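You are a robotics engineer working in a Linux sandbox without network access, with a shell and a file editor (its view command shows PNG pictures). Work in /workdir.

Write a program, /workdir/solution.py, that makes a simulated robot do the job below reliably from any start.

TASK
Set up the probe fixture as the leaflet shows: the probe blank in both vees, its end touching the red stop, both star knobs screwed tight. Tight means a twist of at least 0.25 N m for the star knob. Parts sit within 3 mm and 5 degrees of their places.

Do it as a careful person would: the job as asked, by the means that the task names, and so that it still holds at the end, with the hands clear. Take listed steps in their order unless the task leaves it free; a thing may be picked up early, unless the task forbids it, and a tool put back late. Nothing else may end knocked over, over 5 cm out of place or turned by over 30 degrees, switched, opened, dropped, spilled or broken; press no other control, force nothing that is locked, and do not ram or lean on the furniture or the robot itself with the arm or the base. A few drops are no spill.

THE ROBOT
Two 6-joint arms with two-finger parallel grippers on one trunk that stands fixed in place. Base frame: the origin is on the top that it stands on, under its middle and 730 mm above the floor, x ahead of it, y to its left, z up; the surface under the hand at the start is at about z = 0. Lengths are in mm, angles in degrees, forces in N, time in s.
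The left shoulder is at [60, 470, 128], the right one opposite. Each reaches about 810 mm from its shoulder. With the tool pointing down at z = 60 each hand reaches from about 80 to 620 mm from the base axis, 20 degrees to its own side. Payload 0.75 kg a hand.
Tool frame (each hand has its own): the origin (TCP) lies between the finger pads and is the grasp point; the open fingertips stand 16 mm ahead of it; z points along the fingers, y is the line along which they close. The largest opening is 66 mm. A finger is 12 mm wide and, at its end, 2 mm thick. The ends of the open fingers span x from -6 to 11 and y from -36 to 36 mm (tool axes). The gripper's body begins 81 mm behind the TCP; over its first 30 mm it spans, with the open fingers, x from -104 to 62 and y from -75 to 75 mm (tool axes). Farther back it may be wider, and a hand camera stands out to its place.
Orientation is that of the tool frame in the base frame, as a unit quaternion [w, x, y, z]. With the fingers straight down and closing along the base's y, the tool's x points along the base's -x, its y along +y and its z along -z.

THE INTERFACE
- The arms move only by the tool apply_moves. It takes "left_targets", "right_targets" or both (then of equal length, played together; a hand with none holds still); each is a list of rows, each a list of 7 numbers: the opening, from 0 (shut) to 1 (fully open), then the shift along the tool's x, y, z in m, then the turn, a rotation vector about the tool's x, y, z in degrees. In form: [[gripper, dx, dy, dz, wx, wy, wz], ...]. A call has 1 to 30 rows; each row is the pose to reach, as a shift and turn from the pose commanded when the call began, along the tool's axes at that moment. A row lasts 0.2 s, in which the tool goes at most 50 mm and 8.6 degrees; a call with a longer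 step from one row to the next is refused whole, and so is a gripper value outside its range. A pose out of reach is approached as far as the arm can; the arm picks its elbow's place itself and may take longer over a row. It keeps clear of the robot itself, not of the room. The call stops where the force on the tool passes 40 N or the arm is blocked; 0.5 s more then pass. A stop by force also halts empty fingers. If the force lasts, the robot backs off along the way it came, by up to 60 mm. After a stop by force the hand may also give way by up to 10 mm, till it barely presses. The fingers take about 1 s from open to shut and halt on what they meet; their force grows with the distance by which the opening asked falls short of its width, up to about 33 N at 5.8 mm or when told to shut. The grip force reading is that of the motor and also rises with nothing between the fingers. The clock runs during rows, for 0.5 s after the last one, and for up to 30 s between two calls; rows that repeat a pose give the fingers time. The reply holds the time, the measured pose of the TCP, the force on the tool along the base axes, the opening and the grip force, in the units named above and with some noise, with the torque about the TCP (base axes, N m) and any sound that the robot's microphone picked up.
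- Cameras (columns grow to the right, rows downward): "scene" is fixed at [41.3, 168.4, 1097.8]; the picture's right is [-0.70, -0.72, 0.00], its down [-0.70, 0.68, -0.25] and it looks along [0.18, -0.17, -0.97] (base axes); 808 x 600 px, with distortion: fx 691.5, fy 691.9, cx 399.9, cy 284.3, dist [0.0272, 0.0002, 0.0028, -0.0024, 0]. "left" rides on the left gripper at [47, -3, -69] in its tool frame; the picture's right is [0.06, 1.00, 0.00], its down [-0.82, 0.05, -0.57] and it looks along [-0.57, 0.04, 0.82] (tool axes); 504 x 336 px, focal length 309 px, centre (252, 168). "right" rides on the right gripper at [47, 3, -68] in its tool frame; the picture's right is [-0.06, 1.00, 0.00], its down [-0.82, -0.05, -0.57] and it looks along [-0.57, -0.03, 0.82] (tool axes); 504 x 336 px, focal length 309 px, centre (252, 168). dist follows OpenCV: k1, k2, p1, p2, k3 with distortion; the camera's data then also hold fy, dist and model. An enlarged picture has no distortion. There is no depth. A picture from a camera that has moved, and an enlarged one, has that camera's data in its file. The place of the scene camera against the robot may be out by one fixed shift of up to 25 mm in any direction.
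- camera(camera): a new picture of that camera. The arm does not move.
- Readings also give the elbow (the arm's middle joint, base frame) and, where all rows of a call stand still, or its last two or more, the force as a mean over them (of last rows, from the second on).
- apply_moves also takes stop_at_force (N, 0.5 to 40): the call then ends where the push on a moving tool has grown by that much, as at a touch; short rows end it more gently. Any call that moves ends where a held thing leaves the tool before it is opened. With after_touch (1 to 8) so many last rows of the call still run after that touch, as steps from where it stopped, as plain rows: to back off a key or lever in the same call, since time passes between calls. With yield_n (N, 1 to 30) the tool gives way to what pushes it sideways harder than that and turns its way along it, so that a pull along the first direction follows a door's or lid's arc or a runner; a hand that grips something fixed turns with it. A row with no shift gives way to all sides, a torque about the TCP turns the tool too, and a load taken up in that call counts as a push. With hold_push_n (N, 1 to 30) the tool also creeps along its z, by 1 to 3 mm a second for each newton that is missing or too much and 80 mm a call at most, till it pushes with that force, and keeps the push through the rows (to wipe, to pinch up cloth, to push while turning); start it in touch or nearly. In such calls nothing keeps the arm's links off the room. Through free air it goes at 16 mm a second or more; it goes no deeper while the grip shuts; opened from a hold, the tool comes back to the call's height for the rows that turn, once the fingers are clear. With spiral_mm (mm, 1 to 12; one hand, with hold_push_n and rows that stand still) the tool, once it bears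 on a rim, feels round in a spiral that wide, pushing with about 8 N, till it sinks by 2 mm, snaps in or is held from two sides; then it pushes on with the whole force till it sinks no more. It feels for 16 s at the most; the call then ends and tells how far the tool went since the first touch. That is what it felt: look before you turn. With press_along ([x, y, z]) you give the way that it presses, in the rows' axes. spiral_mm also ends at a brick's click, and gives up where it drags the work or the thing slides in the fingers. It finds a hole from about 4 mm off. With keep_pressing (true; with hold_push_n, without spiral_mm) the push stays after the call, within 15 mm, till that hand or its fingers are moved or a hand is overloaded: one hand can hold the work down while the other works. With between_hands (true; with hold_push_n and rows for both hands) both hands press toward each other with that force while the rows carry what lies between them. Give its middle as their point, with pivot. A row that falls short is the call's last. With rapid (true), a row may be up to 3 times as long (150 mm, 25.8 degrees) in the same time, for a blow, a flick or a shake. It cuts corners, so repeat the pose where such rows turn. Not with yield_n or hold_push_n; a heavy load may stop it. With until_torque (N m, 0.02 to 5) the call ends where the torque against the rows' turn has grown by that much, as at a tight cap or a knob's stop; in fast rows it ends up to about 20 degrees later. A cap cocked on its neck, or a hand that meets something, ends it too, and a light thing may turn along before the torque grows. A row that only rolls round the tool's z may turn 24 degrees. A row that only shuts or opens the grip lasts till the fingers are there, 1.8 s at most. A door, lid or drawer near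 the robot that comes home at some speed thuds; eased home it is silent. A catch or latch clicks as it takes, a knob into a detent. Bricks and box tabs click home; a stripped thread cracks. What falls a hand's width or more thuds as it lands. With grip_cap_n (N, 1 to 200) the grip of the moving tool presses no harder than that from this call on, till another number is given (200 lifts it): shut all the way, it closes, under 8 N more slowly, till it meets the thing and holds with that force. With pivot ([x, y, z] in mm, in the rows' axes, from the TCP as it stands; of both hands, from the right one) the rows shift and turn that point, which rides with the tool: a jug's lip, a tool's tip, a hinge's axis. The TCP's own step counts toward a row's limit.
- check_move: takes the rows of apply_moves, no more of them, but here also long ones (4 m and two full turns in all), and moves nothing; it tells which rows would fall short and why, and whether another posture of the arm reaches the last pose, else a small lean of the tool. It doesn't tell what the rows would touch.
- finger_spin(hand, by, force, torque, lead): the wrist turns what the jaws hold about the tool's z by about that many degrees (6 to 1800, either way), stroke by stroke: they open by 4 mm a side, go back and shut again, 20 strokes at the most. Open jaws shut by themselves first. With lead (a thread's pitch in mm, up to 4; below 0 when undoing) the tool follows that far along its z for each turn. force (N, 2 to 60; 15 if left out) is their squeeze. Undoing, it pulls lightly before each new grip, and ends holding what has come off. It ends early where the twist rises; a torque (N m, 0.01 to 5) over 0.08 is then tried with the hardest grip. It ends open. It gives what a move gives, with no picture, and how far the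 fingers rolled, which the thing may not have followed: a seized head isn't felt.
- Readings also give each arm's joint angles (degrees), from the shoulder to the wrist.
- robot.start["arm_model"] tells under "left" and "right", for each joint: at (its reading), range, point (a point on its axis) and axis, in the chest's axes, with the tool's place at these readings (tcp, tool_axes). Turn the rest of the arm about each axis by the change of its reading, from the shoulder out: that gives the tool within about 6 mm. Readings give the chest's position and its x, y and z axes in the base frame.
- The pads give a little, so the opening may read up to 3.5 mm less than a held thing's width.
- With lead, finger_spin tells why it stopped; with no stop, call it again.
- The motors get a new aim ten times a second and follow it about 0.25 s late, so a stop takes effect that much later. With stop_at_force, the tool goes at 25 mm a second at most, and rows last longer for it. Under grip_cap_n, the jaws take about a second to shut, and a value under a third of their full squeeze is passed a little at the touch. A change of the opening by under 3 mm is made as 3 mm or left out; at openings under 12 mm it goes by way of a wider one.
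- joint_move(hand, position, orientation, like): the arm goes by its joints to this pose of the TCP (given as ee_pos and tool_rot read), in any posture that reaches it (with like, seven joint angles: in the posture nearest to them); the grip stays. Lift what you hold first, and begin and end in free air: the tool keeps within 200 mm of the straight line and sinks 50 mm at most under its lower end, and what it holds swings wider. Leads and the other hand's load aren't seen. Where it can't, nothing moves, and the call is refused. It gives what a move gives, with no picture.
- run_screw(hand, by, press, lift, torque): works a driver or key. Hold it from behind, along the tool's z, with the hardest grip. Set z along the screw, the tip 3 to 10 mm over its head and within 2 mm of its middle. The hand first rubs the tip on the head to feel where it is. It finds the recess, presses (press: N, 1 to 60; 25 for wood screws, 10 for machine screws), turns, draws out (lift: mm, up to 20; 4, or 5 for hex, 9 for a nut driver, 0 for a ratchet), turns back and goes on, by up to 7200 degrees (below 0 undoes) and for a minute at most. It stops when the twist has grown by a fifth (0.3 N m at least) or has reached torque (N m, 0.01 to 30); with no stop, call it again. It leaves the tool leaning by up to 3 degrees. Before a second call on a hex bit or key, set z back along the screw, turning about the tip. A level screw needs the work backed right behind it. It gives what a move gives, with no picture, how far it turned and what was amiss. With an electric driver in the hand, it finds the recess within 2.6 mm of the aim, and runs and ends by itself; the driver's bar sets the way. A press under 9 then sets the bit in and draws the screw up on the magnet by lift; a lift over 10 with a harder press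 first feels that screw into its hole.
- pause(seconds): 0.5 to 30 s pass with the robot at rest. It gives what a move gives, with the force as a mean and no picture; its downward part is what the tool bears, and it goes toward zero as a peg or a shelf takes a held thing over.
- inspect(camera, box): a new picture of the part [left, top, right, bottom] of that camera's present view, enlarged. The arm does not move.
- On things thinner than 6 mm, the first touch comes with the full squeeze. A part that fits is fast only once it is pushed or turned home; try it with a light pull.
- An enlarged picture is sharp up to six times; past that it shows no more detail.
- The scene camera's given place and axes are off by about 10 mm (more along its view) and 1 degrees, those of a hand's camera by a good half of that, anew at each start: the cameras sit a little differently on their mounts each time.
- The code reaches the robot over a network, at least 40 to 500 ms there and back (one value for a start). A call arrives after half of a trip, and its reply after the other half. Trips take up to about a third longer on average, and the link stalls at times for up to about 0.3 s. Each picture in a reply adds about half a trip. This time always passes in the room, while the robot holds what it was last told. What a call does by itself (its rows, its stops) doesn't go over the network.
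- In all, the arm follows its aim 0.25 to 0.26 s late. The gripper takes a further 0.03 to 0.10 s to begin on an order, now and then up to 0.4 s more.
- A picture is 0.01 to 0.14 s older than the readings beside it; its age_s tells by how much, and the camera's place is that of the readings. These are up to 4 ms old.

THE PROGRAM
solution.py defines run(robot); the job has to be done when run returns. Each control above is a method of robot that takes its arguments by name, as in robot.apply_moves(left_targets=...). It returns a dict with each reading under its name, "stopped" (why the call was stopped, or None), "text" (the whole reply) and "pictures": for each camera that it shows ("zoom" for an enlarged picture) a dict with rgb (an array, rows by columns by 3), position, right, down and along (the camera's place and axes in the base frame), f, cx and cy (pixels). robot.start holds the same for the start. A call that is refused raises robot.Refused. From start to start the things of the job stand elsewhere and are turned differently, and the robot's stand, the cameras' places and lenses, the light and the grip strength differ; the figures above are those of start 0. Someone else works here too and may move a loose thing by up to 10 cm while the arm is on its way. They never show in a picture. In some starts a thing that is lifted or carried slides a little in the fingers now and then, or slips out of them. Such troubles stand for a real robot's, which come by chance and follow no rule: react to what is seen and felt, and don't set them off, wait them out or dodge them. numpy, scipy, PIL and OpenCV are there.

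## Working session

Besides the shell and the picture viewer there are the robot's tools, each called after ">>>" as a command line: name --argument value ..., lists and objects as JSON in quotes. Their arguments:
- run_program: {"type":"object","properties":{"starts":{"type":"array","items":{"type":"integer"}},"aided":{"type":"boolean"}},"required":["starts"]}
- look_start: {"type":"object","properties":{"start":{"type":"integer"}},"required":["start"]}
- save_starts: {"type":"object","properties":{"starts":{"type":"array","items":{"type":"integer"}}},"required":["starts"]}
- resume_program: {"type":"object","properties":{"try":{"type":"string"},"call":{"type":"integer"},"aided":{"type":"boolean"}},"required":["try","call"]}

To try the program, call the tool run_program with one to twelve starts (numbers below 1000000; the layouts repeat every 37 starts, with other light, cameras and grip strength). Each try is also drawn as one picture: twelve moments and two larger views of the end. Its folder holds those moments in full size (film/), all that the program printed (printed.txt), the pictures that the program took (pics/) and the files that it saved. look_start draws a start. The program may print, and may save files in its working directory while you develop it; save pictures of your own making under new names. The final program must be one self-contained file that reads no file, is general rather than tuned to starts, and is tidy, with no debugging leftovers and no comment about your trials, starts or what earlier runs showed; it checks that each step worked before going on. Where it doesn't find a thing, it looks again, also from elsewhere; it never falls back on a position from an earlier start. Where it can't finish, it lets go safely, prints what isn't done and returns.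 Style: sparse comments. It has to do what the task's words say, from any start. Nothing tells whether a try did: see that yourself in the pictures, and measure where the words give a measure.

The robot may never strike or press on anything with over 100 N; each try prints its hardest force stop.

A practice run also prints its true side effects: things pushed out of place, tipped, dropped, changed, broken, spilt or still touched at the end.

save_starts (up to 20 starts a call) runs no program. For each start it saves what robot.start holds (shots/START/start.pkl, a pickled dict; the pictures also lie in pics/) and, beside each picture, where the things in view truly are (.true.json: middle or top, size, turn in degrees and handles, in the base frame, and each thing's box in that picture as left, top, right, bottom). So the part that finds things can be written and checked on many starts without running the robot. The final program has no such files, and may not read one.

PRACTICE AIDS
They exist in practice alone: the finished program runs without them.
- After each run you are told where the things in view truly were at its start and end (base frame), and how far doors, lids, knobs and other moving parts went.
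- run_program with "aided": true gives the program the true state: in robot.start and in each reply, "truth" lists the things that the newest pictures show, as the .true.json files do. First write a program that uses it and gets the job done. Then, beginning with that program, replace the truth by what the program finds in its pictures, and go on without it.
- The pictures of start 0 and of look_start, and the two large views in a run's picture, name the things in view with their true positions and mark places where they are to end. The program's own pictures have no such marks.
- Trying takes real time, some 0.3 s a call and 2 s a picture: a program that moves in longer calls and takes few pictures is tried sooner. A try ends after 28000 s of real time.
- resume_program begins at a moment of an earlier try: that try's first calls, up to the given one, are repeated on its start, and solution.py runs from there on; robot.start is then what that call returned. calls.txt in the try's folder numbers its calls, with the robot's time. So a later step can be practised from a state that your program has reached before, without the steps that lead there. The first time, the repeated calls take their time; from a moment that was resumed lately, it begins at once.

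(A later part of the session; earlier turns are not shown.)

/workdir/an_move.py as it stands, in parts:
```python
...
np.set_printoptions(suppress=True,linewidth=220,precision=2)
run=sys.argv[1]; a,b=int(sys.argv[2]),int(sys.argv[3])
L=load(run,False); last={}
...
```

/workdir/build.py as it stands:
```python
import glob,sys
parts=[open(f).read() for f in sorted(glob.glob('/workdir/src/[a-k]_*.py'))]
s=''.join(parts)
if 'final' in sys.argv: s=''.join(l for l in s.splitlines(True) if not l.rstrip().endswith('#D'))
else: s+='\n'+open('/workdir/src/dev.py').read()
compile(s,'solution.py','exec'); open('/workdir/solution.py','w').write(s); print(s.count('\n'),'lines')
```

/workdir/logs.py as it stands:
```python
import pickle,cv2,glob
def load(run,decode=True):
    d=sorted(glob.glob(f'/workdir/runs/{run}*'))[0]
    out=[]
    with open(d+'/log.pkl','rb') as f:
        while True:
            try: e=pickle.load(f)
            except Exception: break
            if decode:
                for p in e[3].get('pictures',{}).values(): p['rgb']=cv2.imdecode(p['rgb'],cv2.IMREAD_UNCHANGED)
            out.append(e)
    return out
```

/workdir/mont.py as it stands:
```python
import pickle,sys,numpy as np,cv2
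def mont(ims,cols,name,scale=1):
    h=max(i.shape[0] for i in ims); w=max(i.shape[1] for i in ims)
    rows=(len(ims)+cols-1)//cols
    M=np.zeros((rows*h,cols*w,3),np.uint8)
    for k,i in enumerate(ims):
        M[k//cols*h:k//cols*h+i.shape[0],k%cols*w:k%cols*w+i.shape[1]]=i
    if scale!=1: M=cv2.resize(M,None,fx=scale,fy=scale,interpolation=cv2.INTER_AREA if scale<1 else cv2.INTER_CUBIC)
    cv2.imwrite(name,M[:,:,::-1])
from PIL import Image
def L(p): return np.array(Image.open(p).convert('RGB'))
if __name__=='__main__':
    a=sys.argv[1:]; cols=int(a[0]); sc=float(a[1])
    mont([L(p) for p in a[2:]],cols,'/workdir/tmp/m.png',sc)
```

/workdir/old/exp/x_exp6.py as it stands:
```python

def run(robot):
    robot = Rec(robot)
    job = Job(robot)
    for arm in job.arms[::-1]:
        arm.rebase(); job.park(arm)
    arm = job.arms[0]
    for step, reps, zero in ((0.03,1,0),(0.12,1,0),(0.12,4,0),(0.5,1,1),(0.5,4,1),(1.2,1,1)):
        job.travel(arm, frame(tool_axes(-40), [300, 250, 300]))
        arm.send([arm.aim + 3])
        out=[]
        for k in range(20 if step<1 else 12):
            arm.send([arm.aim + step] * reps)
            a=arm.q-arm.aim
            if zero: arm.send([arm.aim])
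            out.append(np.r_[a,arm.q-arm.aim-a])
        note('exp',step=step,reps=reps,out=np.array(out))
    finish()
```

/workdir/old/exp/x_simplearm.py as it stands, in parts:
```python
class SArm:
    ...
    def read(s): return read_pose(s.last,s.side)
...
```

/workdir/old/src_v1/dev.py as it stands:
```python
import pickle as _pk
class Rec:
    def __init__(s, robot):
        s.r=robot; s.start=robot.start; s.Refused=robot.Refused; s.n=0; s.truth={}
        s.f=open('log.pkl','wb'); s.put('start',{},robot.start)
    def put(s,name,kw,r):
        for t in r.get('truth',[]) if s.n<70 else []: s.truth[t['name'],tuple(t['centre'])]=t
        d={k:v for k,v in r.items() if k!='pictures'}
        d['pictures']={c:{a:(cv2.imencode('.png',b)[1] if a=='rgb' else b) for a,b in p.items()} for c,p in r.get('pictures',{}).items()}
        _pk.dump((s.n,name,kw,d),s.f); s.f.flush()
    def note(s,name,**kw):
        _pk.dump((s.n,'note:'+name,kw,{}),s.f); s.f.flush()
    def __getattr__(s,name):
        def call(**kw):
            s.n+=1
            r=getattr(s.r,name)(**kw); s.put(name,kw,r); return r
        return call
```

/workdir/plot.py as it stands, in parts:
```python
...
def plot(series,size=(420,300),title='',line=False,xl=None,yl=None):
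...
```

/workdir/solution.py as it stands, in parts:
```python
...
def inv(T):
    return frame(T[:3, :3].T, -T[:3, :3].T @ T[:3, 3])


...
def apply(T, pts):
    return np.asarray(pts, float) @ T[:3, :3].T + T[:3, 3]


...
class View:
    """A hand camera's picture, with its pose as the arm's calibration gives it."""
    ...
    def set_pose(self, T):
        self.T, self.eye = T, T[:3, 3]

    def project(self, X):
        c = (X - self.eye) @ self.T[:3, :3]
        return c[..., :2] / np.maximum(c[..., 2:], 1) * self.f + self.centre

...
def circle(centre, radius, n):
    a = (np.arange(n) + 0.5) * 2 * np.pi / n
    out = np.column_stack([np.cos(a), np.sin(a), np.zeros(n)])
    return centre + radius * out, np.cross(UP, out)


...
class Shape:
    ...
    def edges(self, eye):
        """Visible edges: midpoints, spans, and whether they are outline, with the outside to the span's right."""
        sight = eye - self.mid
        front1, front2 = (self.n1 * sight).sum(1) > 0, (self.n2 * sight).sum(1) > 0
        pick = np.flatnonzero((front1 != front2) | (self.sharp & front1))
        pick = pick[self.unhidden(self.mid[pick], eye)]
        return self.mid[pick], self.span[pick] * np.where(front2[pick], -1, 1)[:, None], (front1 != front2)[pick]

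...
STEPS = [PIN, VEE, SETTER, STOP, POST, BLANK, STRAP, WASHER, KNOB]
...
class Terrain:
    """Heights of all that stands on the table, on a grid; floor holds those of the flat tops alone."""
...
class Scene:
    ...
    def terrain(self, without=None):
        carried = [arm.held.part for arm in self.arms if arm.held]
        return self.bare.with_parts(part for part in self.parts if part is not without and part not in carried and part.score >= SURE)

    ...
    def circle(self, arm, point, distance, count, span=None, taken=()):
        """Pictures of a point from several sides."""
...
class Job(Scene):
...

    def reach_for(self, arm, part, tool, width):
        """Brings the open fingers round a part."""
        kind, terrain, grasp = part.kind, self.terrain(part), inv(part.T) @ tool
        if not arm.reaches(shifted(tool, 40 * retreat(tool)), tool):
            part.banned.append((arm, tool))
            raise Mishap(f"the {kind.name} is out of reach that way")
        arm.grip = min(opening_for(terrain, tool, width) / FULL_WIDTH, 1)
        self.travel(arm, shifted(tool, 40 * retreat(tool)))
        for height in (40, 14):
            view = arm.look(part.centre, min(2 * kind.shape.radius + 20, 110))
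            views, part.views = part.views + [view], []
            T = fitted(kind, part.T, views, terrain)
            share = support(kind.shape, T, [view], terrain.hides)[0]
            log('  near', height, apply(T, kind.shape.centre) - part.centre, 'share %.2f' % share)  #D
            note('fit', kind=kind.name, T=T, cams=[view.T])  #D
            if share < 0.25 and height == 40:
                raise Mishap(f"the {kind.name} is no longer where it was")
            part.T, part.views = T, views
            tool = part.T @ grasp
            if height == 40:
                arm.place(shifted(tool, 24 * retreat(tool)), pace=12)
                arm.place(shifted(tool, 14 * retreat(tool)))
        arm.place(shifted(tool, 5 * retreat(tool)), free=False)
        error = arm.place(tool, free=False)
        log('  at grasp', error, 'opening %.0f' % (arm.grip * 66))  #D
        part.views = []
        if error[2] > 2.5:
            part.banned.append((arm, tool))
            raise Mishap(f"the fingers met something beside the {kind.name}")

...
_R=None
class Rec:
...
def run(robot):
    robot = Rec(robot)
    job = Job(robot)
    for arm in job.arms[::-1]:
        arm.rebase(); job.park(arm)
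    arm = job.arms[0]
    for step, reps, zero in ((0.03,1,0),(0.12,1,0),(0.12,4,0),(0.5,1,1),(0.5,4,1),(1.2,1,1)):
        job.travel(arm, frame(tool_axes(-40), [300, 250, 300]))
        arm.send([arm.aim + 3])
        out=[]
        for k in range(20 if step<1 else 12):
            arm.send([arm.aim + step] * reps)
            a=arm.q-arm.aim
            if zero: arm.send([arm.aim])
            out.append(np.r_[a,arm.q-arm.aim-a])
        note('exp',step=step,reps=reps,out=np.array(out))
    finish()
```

View /workdir/tmp/m.png

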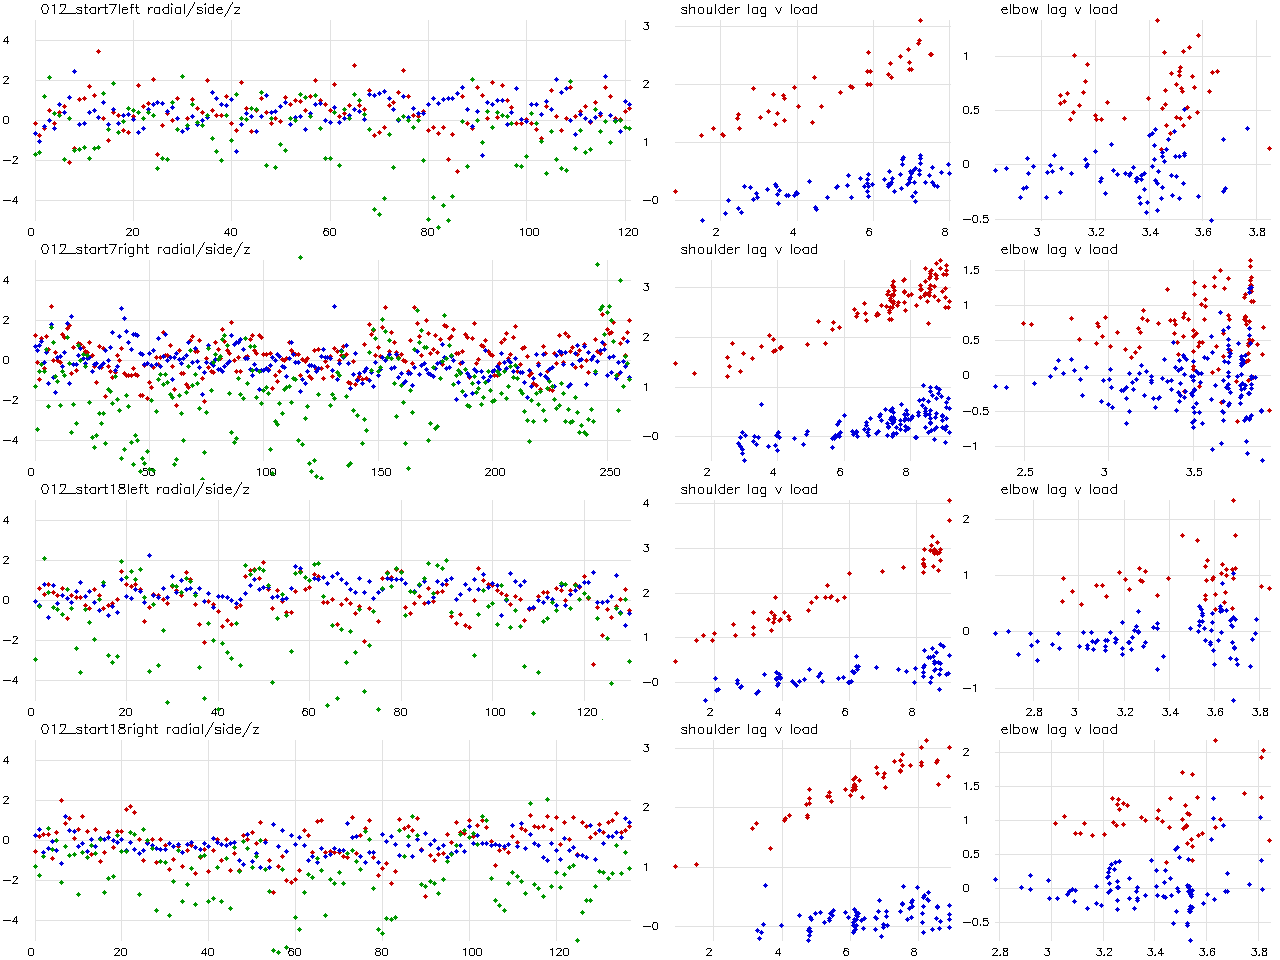

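```bash
cd /workdir && sed -i 's/arm.send(\[arm.aim + 3\])/arm.send([arm.aim + 1, arm.aim + 2, arm.aim + 3])/; s/(1.2,1,1)/(1.0,1,1)/' old/exp/x_exp6.py && python build.py && cat old/exp/x_exp6.py >> solution.py
```

```text
1956 lines
```

>>> run_program --starts '[7]' --aided true

```text
start 7: the program ran to its end; ended at 179 s after 180 calls; force stops 0; side effects: none; picture: runs/014_start7/film.png
truly, at the start (base frame, mm): tooling plate middle [277.0, 80.0, 37.0], turned 12.0 degrees; dowel pin middle [276.0, 393.0, 24.0], turned -7.0 degrees; dowel pin middle [267.0, 441.0, 24.0], turned 171.0 degrees; dowel pin middle [284.0, 306.0, 24.0], turned 45.0 degrees; dowel pin middle [249.0, 233.0, 24.0], turned 119.0 degrees; dowelled vee block middle [308.0, 466.0, 20.0], turned 18.0 degrees; heel post middle [387.0, -150.0, 31.0], turned -58.0 degrees; strap clamp middle [271.0, -141.0, 15.0], turned -127.0 degrees; thick washer middle [237.0, -315.0, 19.0], turned -90.0 degrees; dowelled vee block middle [336.0, 381.0, 20.0], turned 34.0 degrees; heel post middle [444.0, -293.0, 31.0], turned 159.0 degrees; strap clamp middle [286.0, -220.0, 15.0], turned -90.0 degrees; thick washer middle [237.0, -355.0, 19.0], turned -90.0 degrees; end stop middle [452.0, -135.0, 22.0], turned -26.0 degrees; height setter middle [452.0, -253.0, 17.0], turned 45.0 degrees; probe blank middle [389.0, 352.0, 31.0], turned -90.0 degrees
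truly, at the end (base frame, mm): tooling plate middle [277.0, 80.0, 37.0], turned 12.0 degrees; dowel pin middle [276.0, 393.0, 24.0], turned -7.0 degrees; dowel pin middle [267.0, 441.0, 24.0], turned 171.0 degrees; dowel pin middle [284.0, 306.0, 24.0], turned 45.0 degrees; dowel pin middle [249.0, 233.0, 24.0], turned 119.0 degrees; dowelled vee block middle [308.0, 466.0, 20.0], turned 18.0 degrees; heel post middle [387.0, -150.0, 31.0], turned -58.0 degrees; strap clamp middle [271.0, -141.0, 15.0], turned -127.0 degrees; thick washer middle [237.0, -315.0, 19.0], turned -90.0 degrees; dowelled vee block middle [336.0, 381.0, 20.0], turned 34.0 degrees; heel post middle [444.0, -293.0, 31.0], turned 159.0 degrees; strap clamp middle [286.0, -220.0, 15.0], turned -90.0 degrees; thick washer middle [237.0, -355.0, 19.0], turned -90.0 degrees; end stop middle [452.0, -135.0, 22.0], turned -26.0 degrees; height setter middle [452.0, -253.0, 17.0], turned 45.0 degrees; probe blank middle [389.0, 352.0, 31.0], turned -90.0 degrees
t 179 cpu 3 MB 158 []
```

```bash
cd /workdir && export OMP_NUM_THREADS=1 && python - <<'E'
from logs import load
from plot import plot
from mont import mont
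import numpy as np
np.set_printoptions(suppress=True,linewidth=220,precision=2)
ims=[]
for n,name,kw,r in load('014',False):
    if name=='note:exp':
        o=kw['out']; k=np.arange(len(o))
        print(kw['step'],kw['reps'],'mean',o.mean(0),'sd',o.std(0))
        ims.append(plot([(k,o[:,j]) for j in (0,1,2,4)],(420,300),'step %g reps %d'%(kw['step'],kw['reps']),True,yl=(-.8,.8)))
        if kw['step']==.5 and kw['reps']==1: print(o[:10])
mont(ims,3,'tmp/m.png')
E
```

```text
0.03 1 mean [-0.18  0.11  0.18 -0.17 -0.12 -0.14  0.    0.    0.    0.    0.    0.  ] sd [0.07 0.13 0.11 0.12 0.12 0.09 0.   0.   0.   0.   0.   0.  ]
0.12 1 mean [-0.23 -0.01  0.11 -0.22 -0.12 -0.11  0.    0.    0.    0.    0.    0.  ] sd [0.1  0.07 0.11 0.13 0.12 0.14 0.   0.   0.   0.   0.   0.  ]
0.12 4 mean [-0.22 -0.    0.12 -0.18 -0.09 -0.41  0.    0.    0.    0.    0.    0.  ] sd [0.07 0.14 0.14 0.14 0.12 0.09 0.   0.   0.   0.   0.   0.  ]
0.5 1 mean [-0.33 -0.17  0.07 -0.26 -0.26 -0.25  0.03  0.03  0.06  0.05  0.03  0.03] sd [0.1  0.12 0.17 0.12 0.17 0.14 0.07 0.06 0.07 0.06 0.07 0.09]
[[-0.3  -0.15 -0.28 -0.19  0.1  -0.36 -0.    0.05  0.01  0.08  0.09  0.05]
 [-0.43 -0.15 -0.16 -0.17 -0.04 -0.32  0.02  0.04  0.   -0.03  0.06  0.02]
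 [-0.31 -0.16 -0.09 -0.22 -0.08 -0.08  0.04  0.03  0.04 -0.04  0.05 -0.07]
 [-0.4  -0.29 -0.05 -0.19 -0.28 -0.16  0.05  0.04  0.   -0.03  0.06  0.04]
 [-0.41  0.09 -0.26 -0.19  0.1  -0.59  0.03 -0.03  0.11  0.   -0.08  0.02]
 [-0.47  0.08 -0.15 -0.18 -0.09 -0.55  0.06  0.    0.09 -0.02  0.01  0.05]
 [-0.13 -0.05 -0.01 -0.5  -0.27 -0.13 -0.02 -0.02  0.07  0.11 -0.02 -0.01]
 [-0.18 -0.19  0.07 -0.31 -0.26 -0.11 -0.   -0.05  0.24  0.08 -0.06 -0.  ]
 [-0.31 -0.3   0.15 -0.25 -0.32 -0.2  -0.03  0.08 -0.02  0.07  0.08 -0.01]
 [-0.41 -0.08  0.09 -0.12 -0.21 -0.22  0.21  0.01  0.15  0.01  0.03  0.2 ]]
0.5 4 mean [-0.23 -0.1   0.09 -0.24 -0.27 -0.12  0.    0.02  0.02  0.01  0.03  0.01] sd [0.12 0.1  0.13 0.12 0.13 0.12 0.02 0.04 0.04 0.03 0.06 0.03]
1.0 1 mean [-0.28 -0.21 -0.08 -0.31 -0.12 -0.11  0.05  0.04  0.08  0.02  0.04  0.07] sd [0.11 0.1  0.11 0.14 0.12 0.16 0.06 0.05 0.08 0.07 0.05 0.1 ]
```

View /workdir/tmp/m.png

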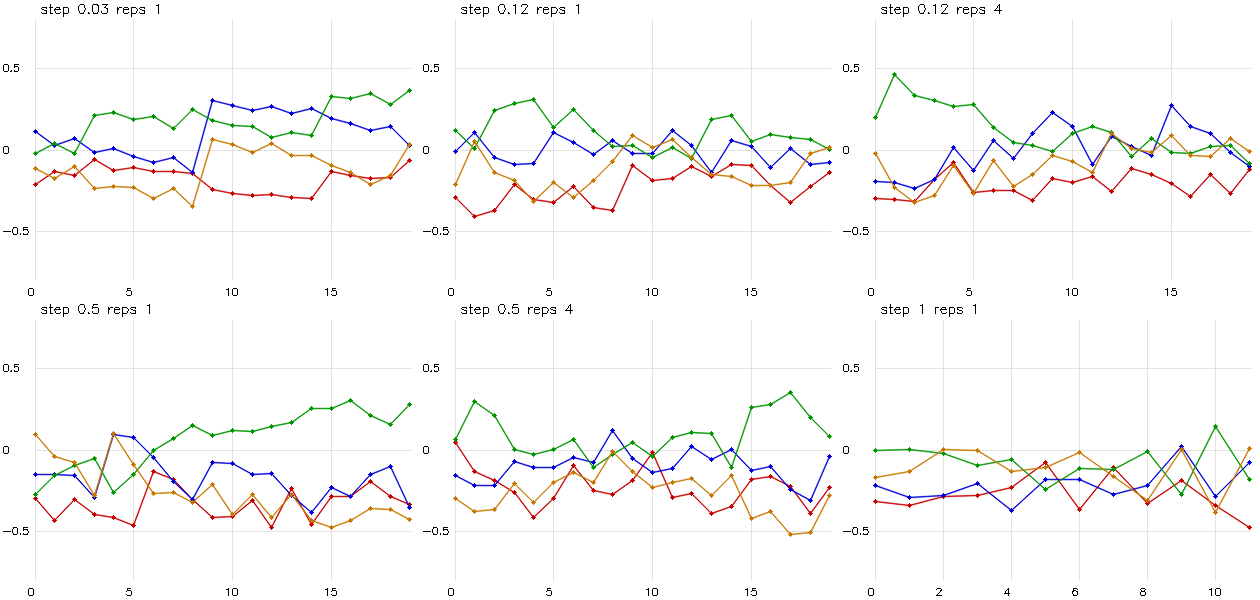

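```bash
cd /workdir && python build.py && export OMP_NUM_THREADS=1 && cat > an_move3.py <<'E'
import sys
from logs import load
exec(open('solution.py').read())
for run in sys.argv[1:]:
    L=load(run,False); start=L[0][3]
    for s in ('left','right'):
        rows=[];last=None
        for n,name,kw,r in L:
            if name=='note:move' and kw['side']==s:
                if last is not None and kw['free']: rows.append((kw['q']-kw['aim'],kw['way'],np.r_[0,kw['load'],0],np.abs(kw['target']-last),kw['held'] in('vee block','strap clamp')))
                last=kw['q']
        lag,way,ld,dq,h=map(np.array,zip(*rows)); out=''
        for j in range(6):
            m=(way[:,j]!=0)&(dq[:,j]>0.5)
            A=np.c_[np.ones(m.sum()),-way[m,j]]
            if j==1: A=np.c_[A,ld[m,j]-5,-way[m,j]*(ld[m,j]-5),h[m]]
            if j==4: A=np.c_[A,ld[m,j]]
            x=np.linalg.lstsq(A,lag[m,j],rcond=None)[0]
            out+=' | %s %.2f'%(x,1.48*np.median(np.abs(lag[m,j]-A@x)))
        print(run[4:],s[0],out)
E
python an_move3.py 012_start7 012_start18
```

```text
1956 lines
start7 l  | [0.06 0.15] 0.15 | [1.06 0.87 0.17 0.1  0.35] 0.18 | [0.3  0.36] 0.24 | [-0.01  0.14] 0.16 | [0.04 0.17 0.58] 0.18 | [0.07 0.25] 0.20
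start7 r  | [-0.    0.15] 0.11 | [1.08 1.03 0.17 0.07 0.12] 0.20 | [0.27 0.38] 0.33 | [0.02 0.14] 0.19 | [0.06 0.22 0.49] 0.32 | [-0.03  0.2 ] 0.27
start18 l  | [0.05 0.13] 0.13 | [0.96 0.87 0.19 0.12 0.31] 0.17 | [0.44 0.51] 0.28 | [0.03 0.13] 0.16 | [0.03 0.22 0.07] 0.27 | [0.09 0.22] 0.21
start18 r  | [-0.04  0.11] 0.10 | [1.07 0.99 0.15 0.1  0.03] 0.15 | [0.55 0.54] 0.25 | [0.04 0.14] 0.15 | [-0.1   0.18  0.38] 0.25 | [-0.1   0.18] 0.24
```

```bash
cd /workdir && cat > show.py <<'E'
"""show.py run n1 n2 ... : pictures of the fit notes at these calls with the model drawn in (n: raw picture if negative)"""
import sys
from logs import load
from mont import mont
exec(open('/workdir/solution.py').read())
KINDS={k.name:k for k in STEPS}
def draw(p,cam,shape,T,sc=1,col=(0,255,255)):
    im=cv2.resize(np.ascontiguousarray(p['rgb'][...,:3]),None,fx=sc,fy=sc,interpolation=cv2.INTER_CUBIC)
    if shape is None: return im
    X,span,_=shape.edges(apply(inv(T),cam[:3,3])); c=apply(inv(cam)@T,X)
    uv=(c[:,:2]/c[:,2:]*p['f']+[p['cx'],p['cy']])*sc-0.5
    for u in uv: cv2.circle(im,tuple(np.round(u*16).astype(int).tolist()),14,col,-1,16,4)
    return im
def dec(p):
    p=dict(p); p['rgb']=cv2.imdecode(p['rgb'],cv2.IMREAD_UNCHANGED); return p
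if __name__=='__main__':
    a=sys.argv[1:]; sc=1; cols=3
    while a[0].startswith('--'):
        k,v=a.pop(0)[2:].split('='); sc,cols=(float(v),cols) if k=='s' else (sc,int(v))
    L=load(a[0],False); ns=[int(x) for x in a[1:]]; pics=[]; ims=[]
    for n,name,kw,r in L:
        if name in('inspect','camera'):
            pics.append((n,list(r['pictures'].values())[0]))
            if -n in ns: ims.append(cv2.putText(draw(dec(pics[-1][1]),None,None,None),str(n),(4,16),0,.55,(255,255,0),1))
        if name=='note:fit' and n in ns:
            for (m,p),cam in zip(pics[-len(kw['cams']):],kw['cams']):
                ims.append(cv2.putText(draw(dec(p),cam,KINDS[kw['kind']].shape,kw['T']),'%d/%d'%(m,n),(4,16),0,.55,(255,255,0),1))
    mont(ims,cols,'/workdir/tmp/m.png',sc)
E
export OMP_NUM_THREADS=1; grep -n "gauge\|shut" runs/012_start7/log.txt | awk -F: '$2>=796' | sed -n '1,200p' | awk -F'[:|]' '$2>=796 && $2<=915' | cut -c1-150; python show.py --s=0.85 012_start7 796 807 811 908 912
```

```text
343:805|1240   shut w 38.6 off -0.1 [-0.1   0.    0.02]
344:807|1242   gauge 0 [0.58 0.63 0.65 0.62] [-0.06  0.16  0.09] [-0.23 -0.13  0.22] w 38.6
346:811|1246   gauge 0 [0.66 0.69 0.67 0.69] [ 0.34  0.19 -0.33] [-0.21  0.35  0.17] w 38.6
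351:820|1259   gauge 0 [0.65 0.69 0.66 0.61] [ 0.23 -0.03 -0.16] [-0.11  0.35  0.06] w 38.6
356:829|1270   gauge 0 [0.64 0.65 0.61 0.64] [ 0.07 -0.05  0.1 ] [ 0.1   0.14 -0.03] w 38.6
361:838|1282   gauge 0 [0.63 0.66 0.62 0.63] [-0.07 -0.06  0.36] [ 0.12  0.05 -0.15] w 38.4
416:906|1570   shut w 38.7 off -0.4 [-0.21  0.   -0.51]
417:908|1572   gauge 0 [0.69 0.67 0.64 0.69] [ 0.86  0.   -1.4 ] [ 0.15  0.43 -0.11] w 38.7
419:912|1576   gauge 0 [0.73 0.68 0.67 0.65] [ 0.52 -0.   -0.52] [ 0.06  0.4  -0.05] w 38.7
```

View /workdir/tmp/m.png

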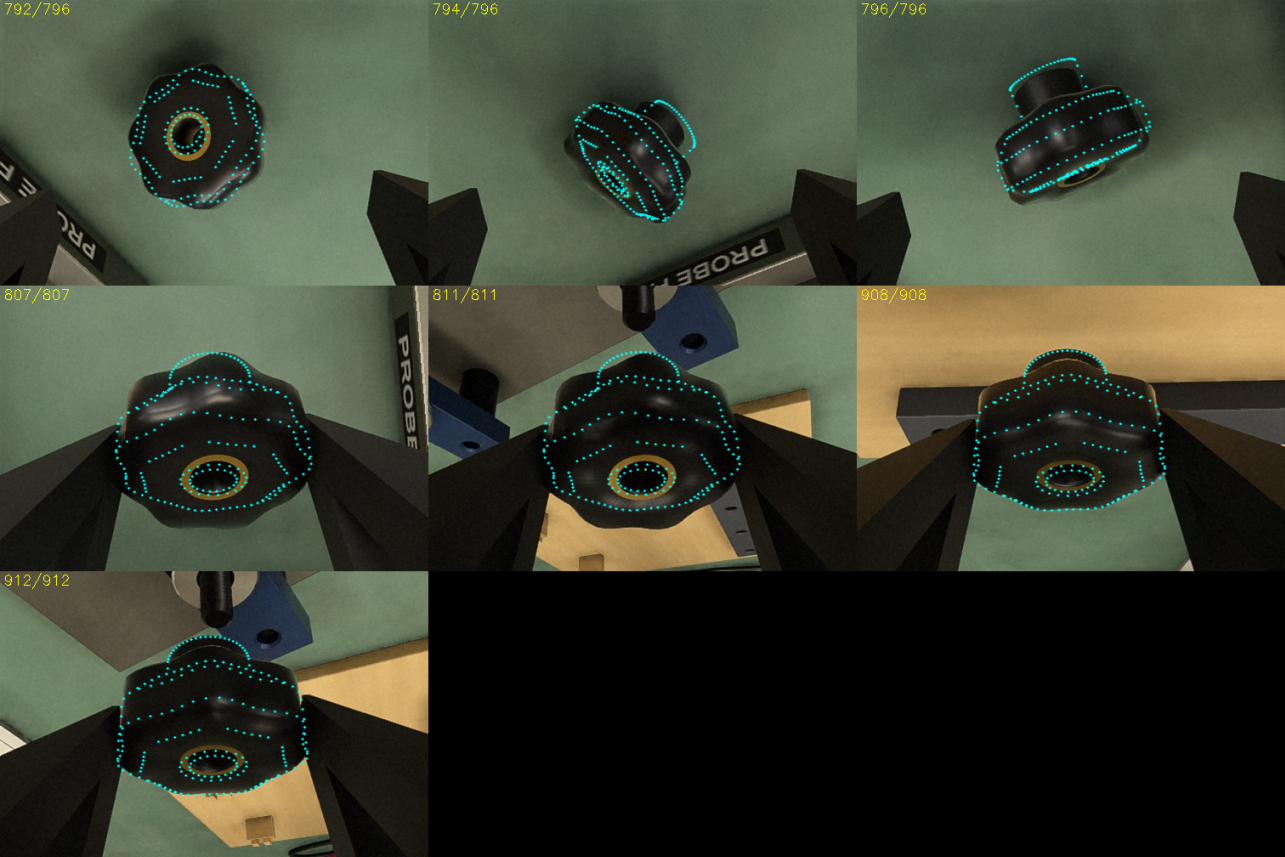

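```bash
cd /workdir && export OMP_NUM_THREADS=1; awk -F'|' '$1>=484 && $1<=523' runs/012_start18/log.txt | cut -c1-160;  python show.py --s=0.85 012_start18 491 494 503 518 522
```

```text
489|749 examine probe blank [398.47 302.14  26.32] moved [ 1.86  2.84 -5.09] tilt 90 score 0.52 T6
491|755 examine probe blank [397.6  299.56  31.  ] moved [ 0.99  0.26 -0.41] tilt 90 score 0.47 T3
491|755 plan probe blank left cost 0.6 tilts 15 15  [ 292.96 -118.76   43.3 ]
494|760   near 40 [-0.01 -0.   -0.02] share 0.50
497|764   near 14 [0.01 0.06 0.01] share 0.45
499|767   at grasp [-0.19 -0.32 -0.96] opening 18
500|768   shut w 2.5 off 0.5 [-0.01  0.    0.3 ]
502|770   gauge 0 [0.63 0.39 0.46 0.62] [0.13 0.16 0.32] [-0.09  0.35 -0.33] w 2.5
505|774   plate agreement 0.79
506|774   gauge 0 [0.56 0.34 0.48 0.54] [-0.01 -0.05 -0.  ] [0.04 0.53 0.14] w 2.5
508|777   over [-0.95  0.54 -3.71]
510|780   over [ 0.24  0.09 -1.2 ]
511|781   in 0 [-0.31 -0.35  1.6 ] [-0.9, 1.5, 7.4]
512|783   down 0 -1 [-0.6  -0.67  2.2 ] [-0.1, 1.2, 11.3]
513|784   pushed -1.5351830164406755 [-0.61 -1.42  2.3 ] [4.2, -8.4, -0.1]
518|791   seated probe blank [ 0.02 -0.04  1.28] tilt 1.0 [0.44 0.55 0.44]
522|797 gap [[0.46 0.45 0.36 0.36 0.35 0.33]
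```

View /workdir/tmp/m.png

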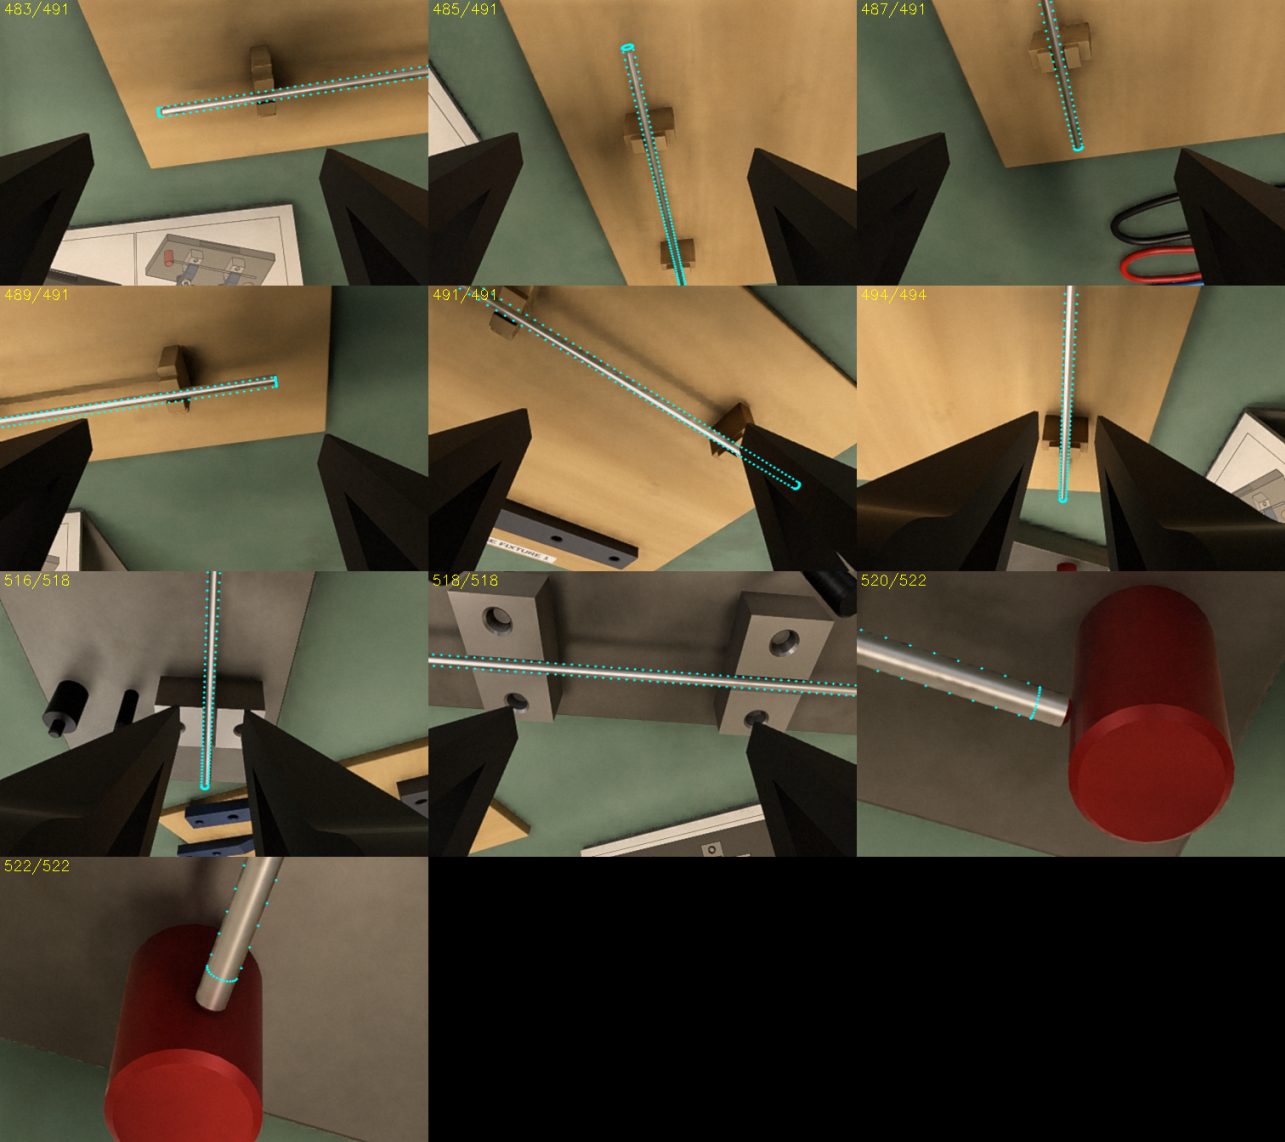

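```bash
cd /workdir && free -m | head -2; cat /sys/fs/cgroup/memory.max 2>/dev/null; cat > replay_old.py <<'E'
import sys,os,pickle,zlib,inspect
from logs import load
run=sys.argv[1]
import glob
d=sorted(glob.glob(f'/workdir/runs/{run}*'))[0]
L=[e for e in load(run,False) if not e[1].startswith('note')]
os.makedirs('/workdir/tmp/rp'+run,exist_ok=True); os.chdir('/workdir/tmp/rp'+run)
exec(open(d+'/solution.py').read())
def dec(r):
    r=dict(r); r['pictures']={c:dict(p,rgb=cv2.imdecode(p['rgb'],-1)) for c,p in r['pictures'].items()}; return r
class Fake:
    class Refused(Exception): pass
    def __init__(s): s.start=dec(L[0][3]); s.i=0
    def __getattr__(s,name):
        def call(**kw):
            s.i+=1; assert L[s.i][1]==name,(s.i,name,L[s.i][1]); return dec(L[s.i][3])
        return call
out=open(d+'/fits.pkl','wb')
_vi=View.__init__
def vi(s,*a): _vi(s,*a); s.n=_R.n
View.__init__=vi
def note(name,**kw):
    if name!='fit': return
    f=inspect.currentframe().f_back; v=f.f_locals; where=f.f_code.co_name
    views=v['views'] if 'views' in v else [v['view']]
    part=v.get('part') or v.get('blank') or v['load'].part
    t=v['self'].terrain(part)
    pickle.dump(dict(n=_R.n,where=where,kind=kw['kind'],T=kw['T'],prior=v['load'].T if where=='gauge' else part.T,plate=v['self'].plate.T,
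      views=[dict(n=x.n,T=x.T,mat=x.rig.mat,hidden=np.packbits(x.hidden)) for x in views],
      height=zlib.compress(t.height.tobytes()),floor=zlib.compress(t.floor.tobytes())),out); out.flush()
Rec.put=lambda s,name,kw,r: None
run(Fake())
E
export OMP_NUM_THREADS=1; (python - <<'E'
import re
s=open('/workdir/replay_old.py').read().replace("run=sys.argv[1]","RUN=sys.argv[1]").replace("{run}","{RUN}").replace("load(run,","load(RUN,").replace("rp'+run","rp'+RUN")
open('/workdir/replay_old.py','w').write(s)
E
); python replay_old.py 012_start7 > tmp/rp7.txt 2>&1 & python replay_old.py 012_start18 > tmp/rp18.txt 2>&1; wait; tail -3 tmp/rp7.txt tmp/rp18.txt; ls -la runs/012*/fits.pkl runs/012*/log.pkl; du -sh runs; df -h /workdir | tail -1
```

```text
               total        used        free      shared  buff/cache   available
Mem:            3984         243        3842          13          47        3741
-rw-r--r-- 1 agent agent  7492646 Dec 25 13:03 runs/012_start18/fits.pkl
-rw-r--r-- 1 agent agent 43679137 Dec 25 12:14 runs/012_start18/log.pkl
-rw-r--r-- 1 agent agent 10987122 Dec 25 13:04 runs/012_start7/fits.pkl
-rw-r--r-- 1 agent agent 65159755 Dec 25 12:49 runs/012_start7/log.pkl
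1.2G	runs
/dev/vda        252G  2.9G   79G   4% /tail: option used in invalid context -- 3
```

```bash
cd /workdir && tail -n2 tmp/rp7.txt | cut -c1-200; cat > fits.py <<'E'
"""offline access to the dumped fits"""
import pickle,glob,zlib,types,sys
from logs import load
from mont import mont
exec(open('/workdir/solution.py').read())
KINDS={k.name:k for k in STEPS}
def records(run):
    d=sorted(glob.glob(f'/workdir/runs/{run}*'))[0]; L=load(run,False)
    pics={n:list(r['pictures'].values())[0] for n,name,kw,r in L if name in('inspect','camera')}
    recs=[kw|dict(n=n) for n,name,kw,r in L if name=='note:fit' and 'views' in kw]
    if not recs:
        with open(d+'/fits.pkl','rb') as f:
            while True:
                try: recs.append(pickle.load(f))
                except EOFError: break
    for r in recs: r['pics']=pics; r['run']=run
    return recs
def opened(r):
    views=[]
    for v in r['views']:
        p=r['pics'][v['n']]; rgb=cv2.imdecode(p['rgb'],-1)
        rig=types.SimpleNamespace(mat=v['mat'],given_mount=np.eye(4),chain=types.SimpleNamespace(inverse=lambda T:None))
        keep=View.refresh; View.refresh=lambda s:None
        x=View(rig,dict(p,rgb=rgb),0); View.refresh=keep
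        x.set_pose(v['T']); x.hidden=np.unpackbits(v['hidden']).reshape(336,504); x.raw=rgb; x.n=v['n']; views.append(x)
    t=Terrain.__new__(Terrain); t.grown={}; t.fixed=[]
    t.height,t.floor=(np.frombuffer(zlib.decompress(r[k]),np.float32).reshape(Terrain.SIZE).copy() for k in('height','floor'))
    return KINDS[r['kind']],views,t
def draw(view,shape,T,text='',col=(0,255,255),im=None):
    im=np.ascontiguousarray(view.raw[...,:3]).copy() if im is None else im
    if shape is not None:
        X,span,_=shape.edges(apply(inv(T),view.eye))
        for u in view.project(apply(T,X)): cv2.circle(im,tuple(np.round(u*16).astype(int).tolist()),14,col,-1,16,4)
    return cv2.putText(im,text,(4,16),0,.55,(255,255,0),1)
if __name__=='__main__':
    a=sys.argv[1:]; sc=.85; cols=3
    while a[0].startswith('--'):
        k,v=a.pop(0)[2:].split('='); sc,cols=(float(v),cols) if k=='s' else (sc,int(v))
    ims=[]
    for item in a:
        if '_' in item: R=records(item); continue
        n=int(item)
        if n<0: ims.append(cv2.putText(cv2.imdecode(R[0]['pics'][-n]['rgb'],-1)[...,:3].copy(),str(-n),(4,16),0,.55,(255,255,0),1))
        for r in R:
            if r['n']==n:
                kind,views,t=opened(r)
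                ims+=[draw(v,kind.shape,r['T'],'%s %d/%d'%(r['run'][9:],v.n,n)) for v in (views[-1:] if r['where']=='reach_for' else views)]
    mont(ims,cols,'/workdir/tmp/m.png',sc)
E
export OMP_NUM_THREADS=1; python - <<'E'
exec(open('/workdir/fits.py').read().split("if __name__")[0])
R=records('012_start7')
print([(r['n'],r['where'][:3]) for r in R if r['kind']=='star knob'])
ims=[]
for r in R:
    if r['n'] in(714,746,788):
        k,views,t=opened(r); ims+=[draw(v,k.shape,r['T'],str(v.n)) for v in views]
mont(ims,3,'tmp/m.png',.85)
E
```

```text
The probe fixture is set up.
t 0 cpu 173 MB 435 ['458 the strap clamp is out of reach that way', '478 the strap clamp cannot be put down as it is held', '494 the strap clamp is out of reach that way', '500 the strap clamp is out 
[(712, 'exa'), (714, 'exa'), (717, 'rea'), (720, 'rea'), (725, 'gau'), (731, 'gau'), (734, 'gau'), (744, 'exa'), (746, 'exa'), (752, 'exa'), (754, 'exa'), (760, 'exa'), (762, 'exa'), (765, 'rea'), (768, 'rea'), (773, 'gau'), (776, 'gau'), (785, 'exa'), (788, 'exa'), (794, 'exa'), (796, 'exa'), (799, 'rea'), (802, 'rea'), (807, 'gau'), (811, 'gau'), (820, 'gau'), (829, 'gau'), (838, 'gau'), (855, 'mea'), (861, 'rea'), (864, 'rea'), (875, 'mea'), (878, 'rea'), (881, 'rea'), (890, 'mea'), (895, 'exa'), (897, 'exa'), (900, 'rea'), (903, 'rea'), (908, 'gau'), (912, 'gau'), (933, 'mea'), (939, 'rea'), (942, 'rea'), (953, 'mea')]
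```

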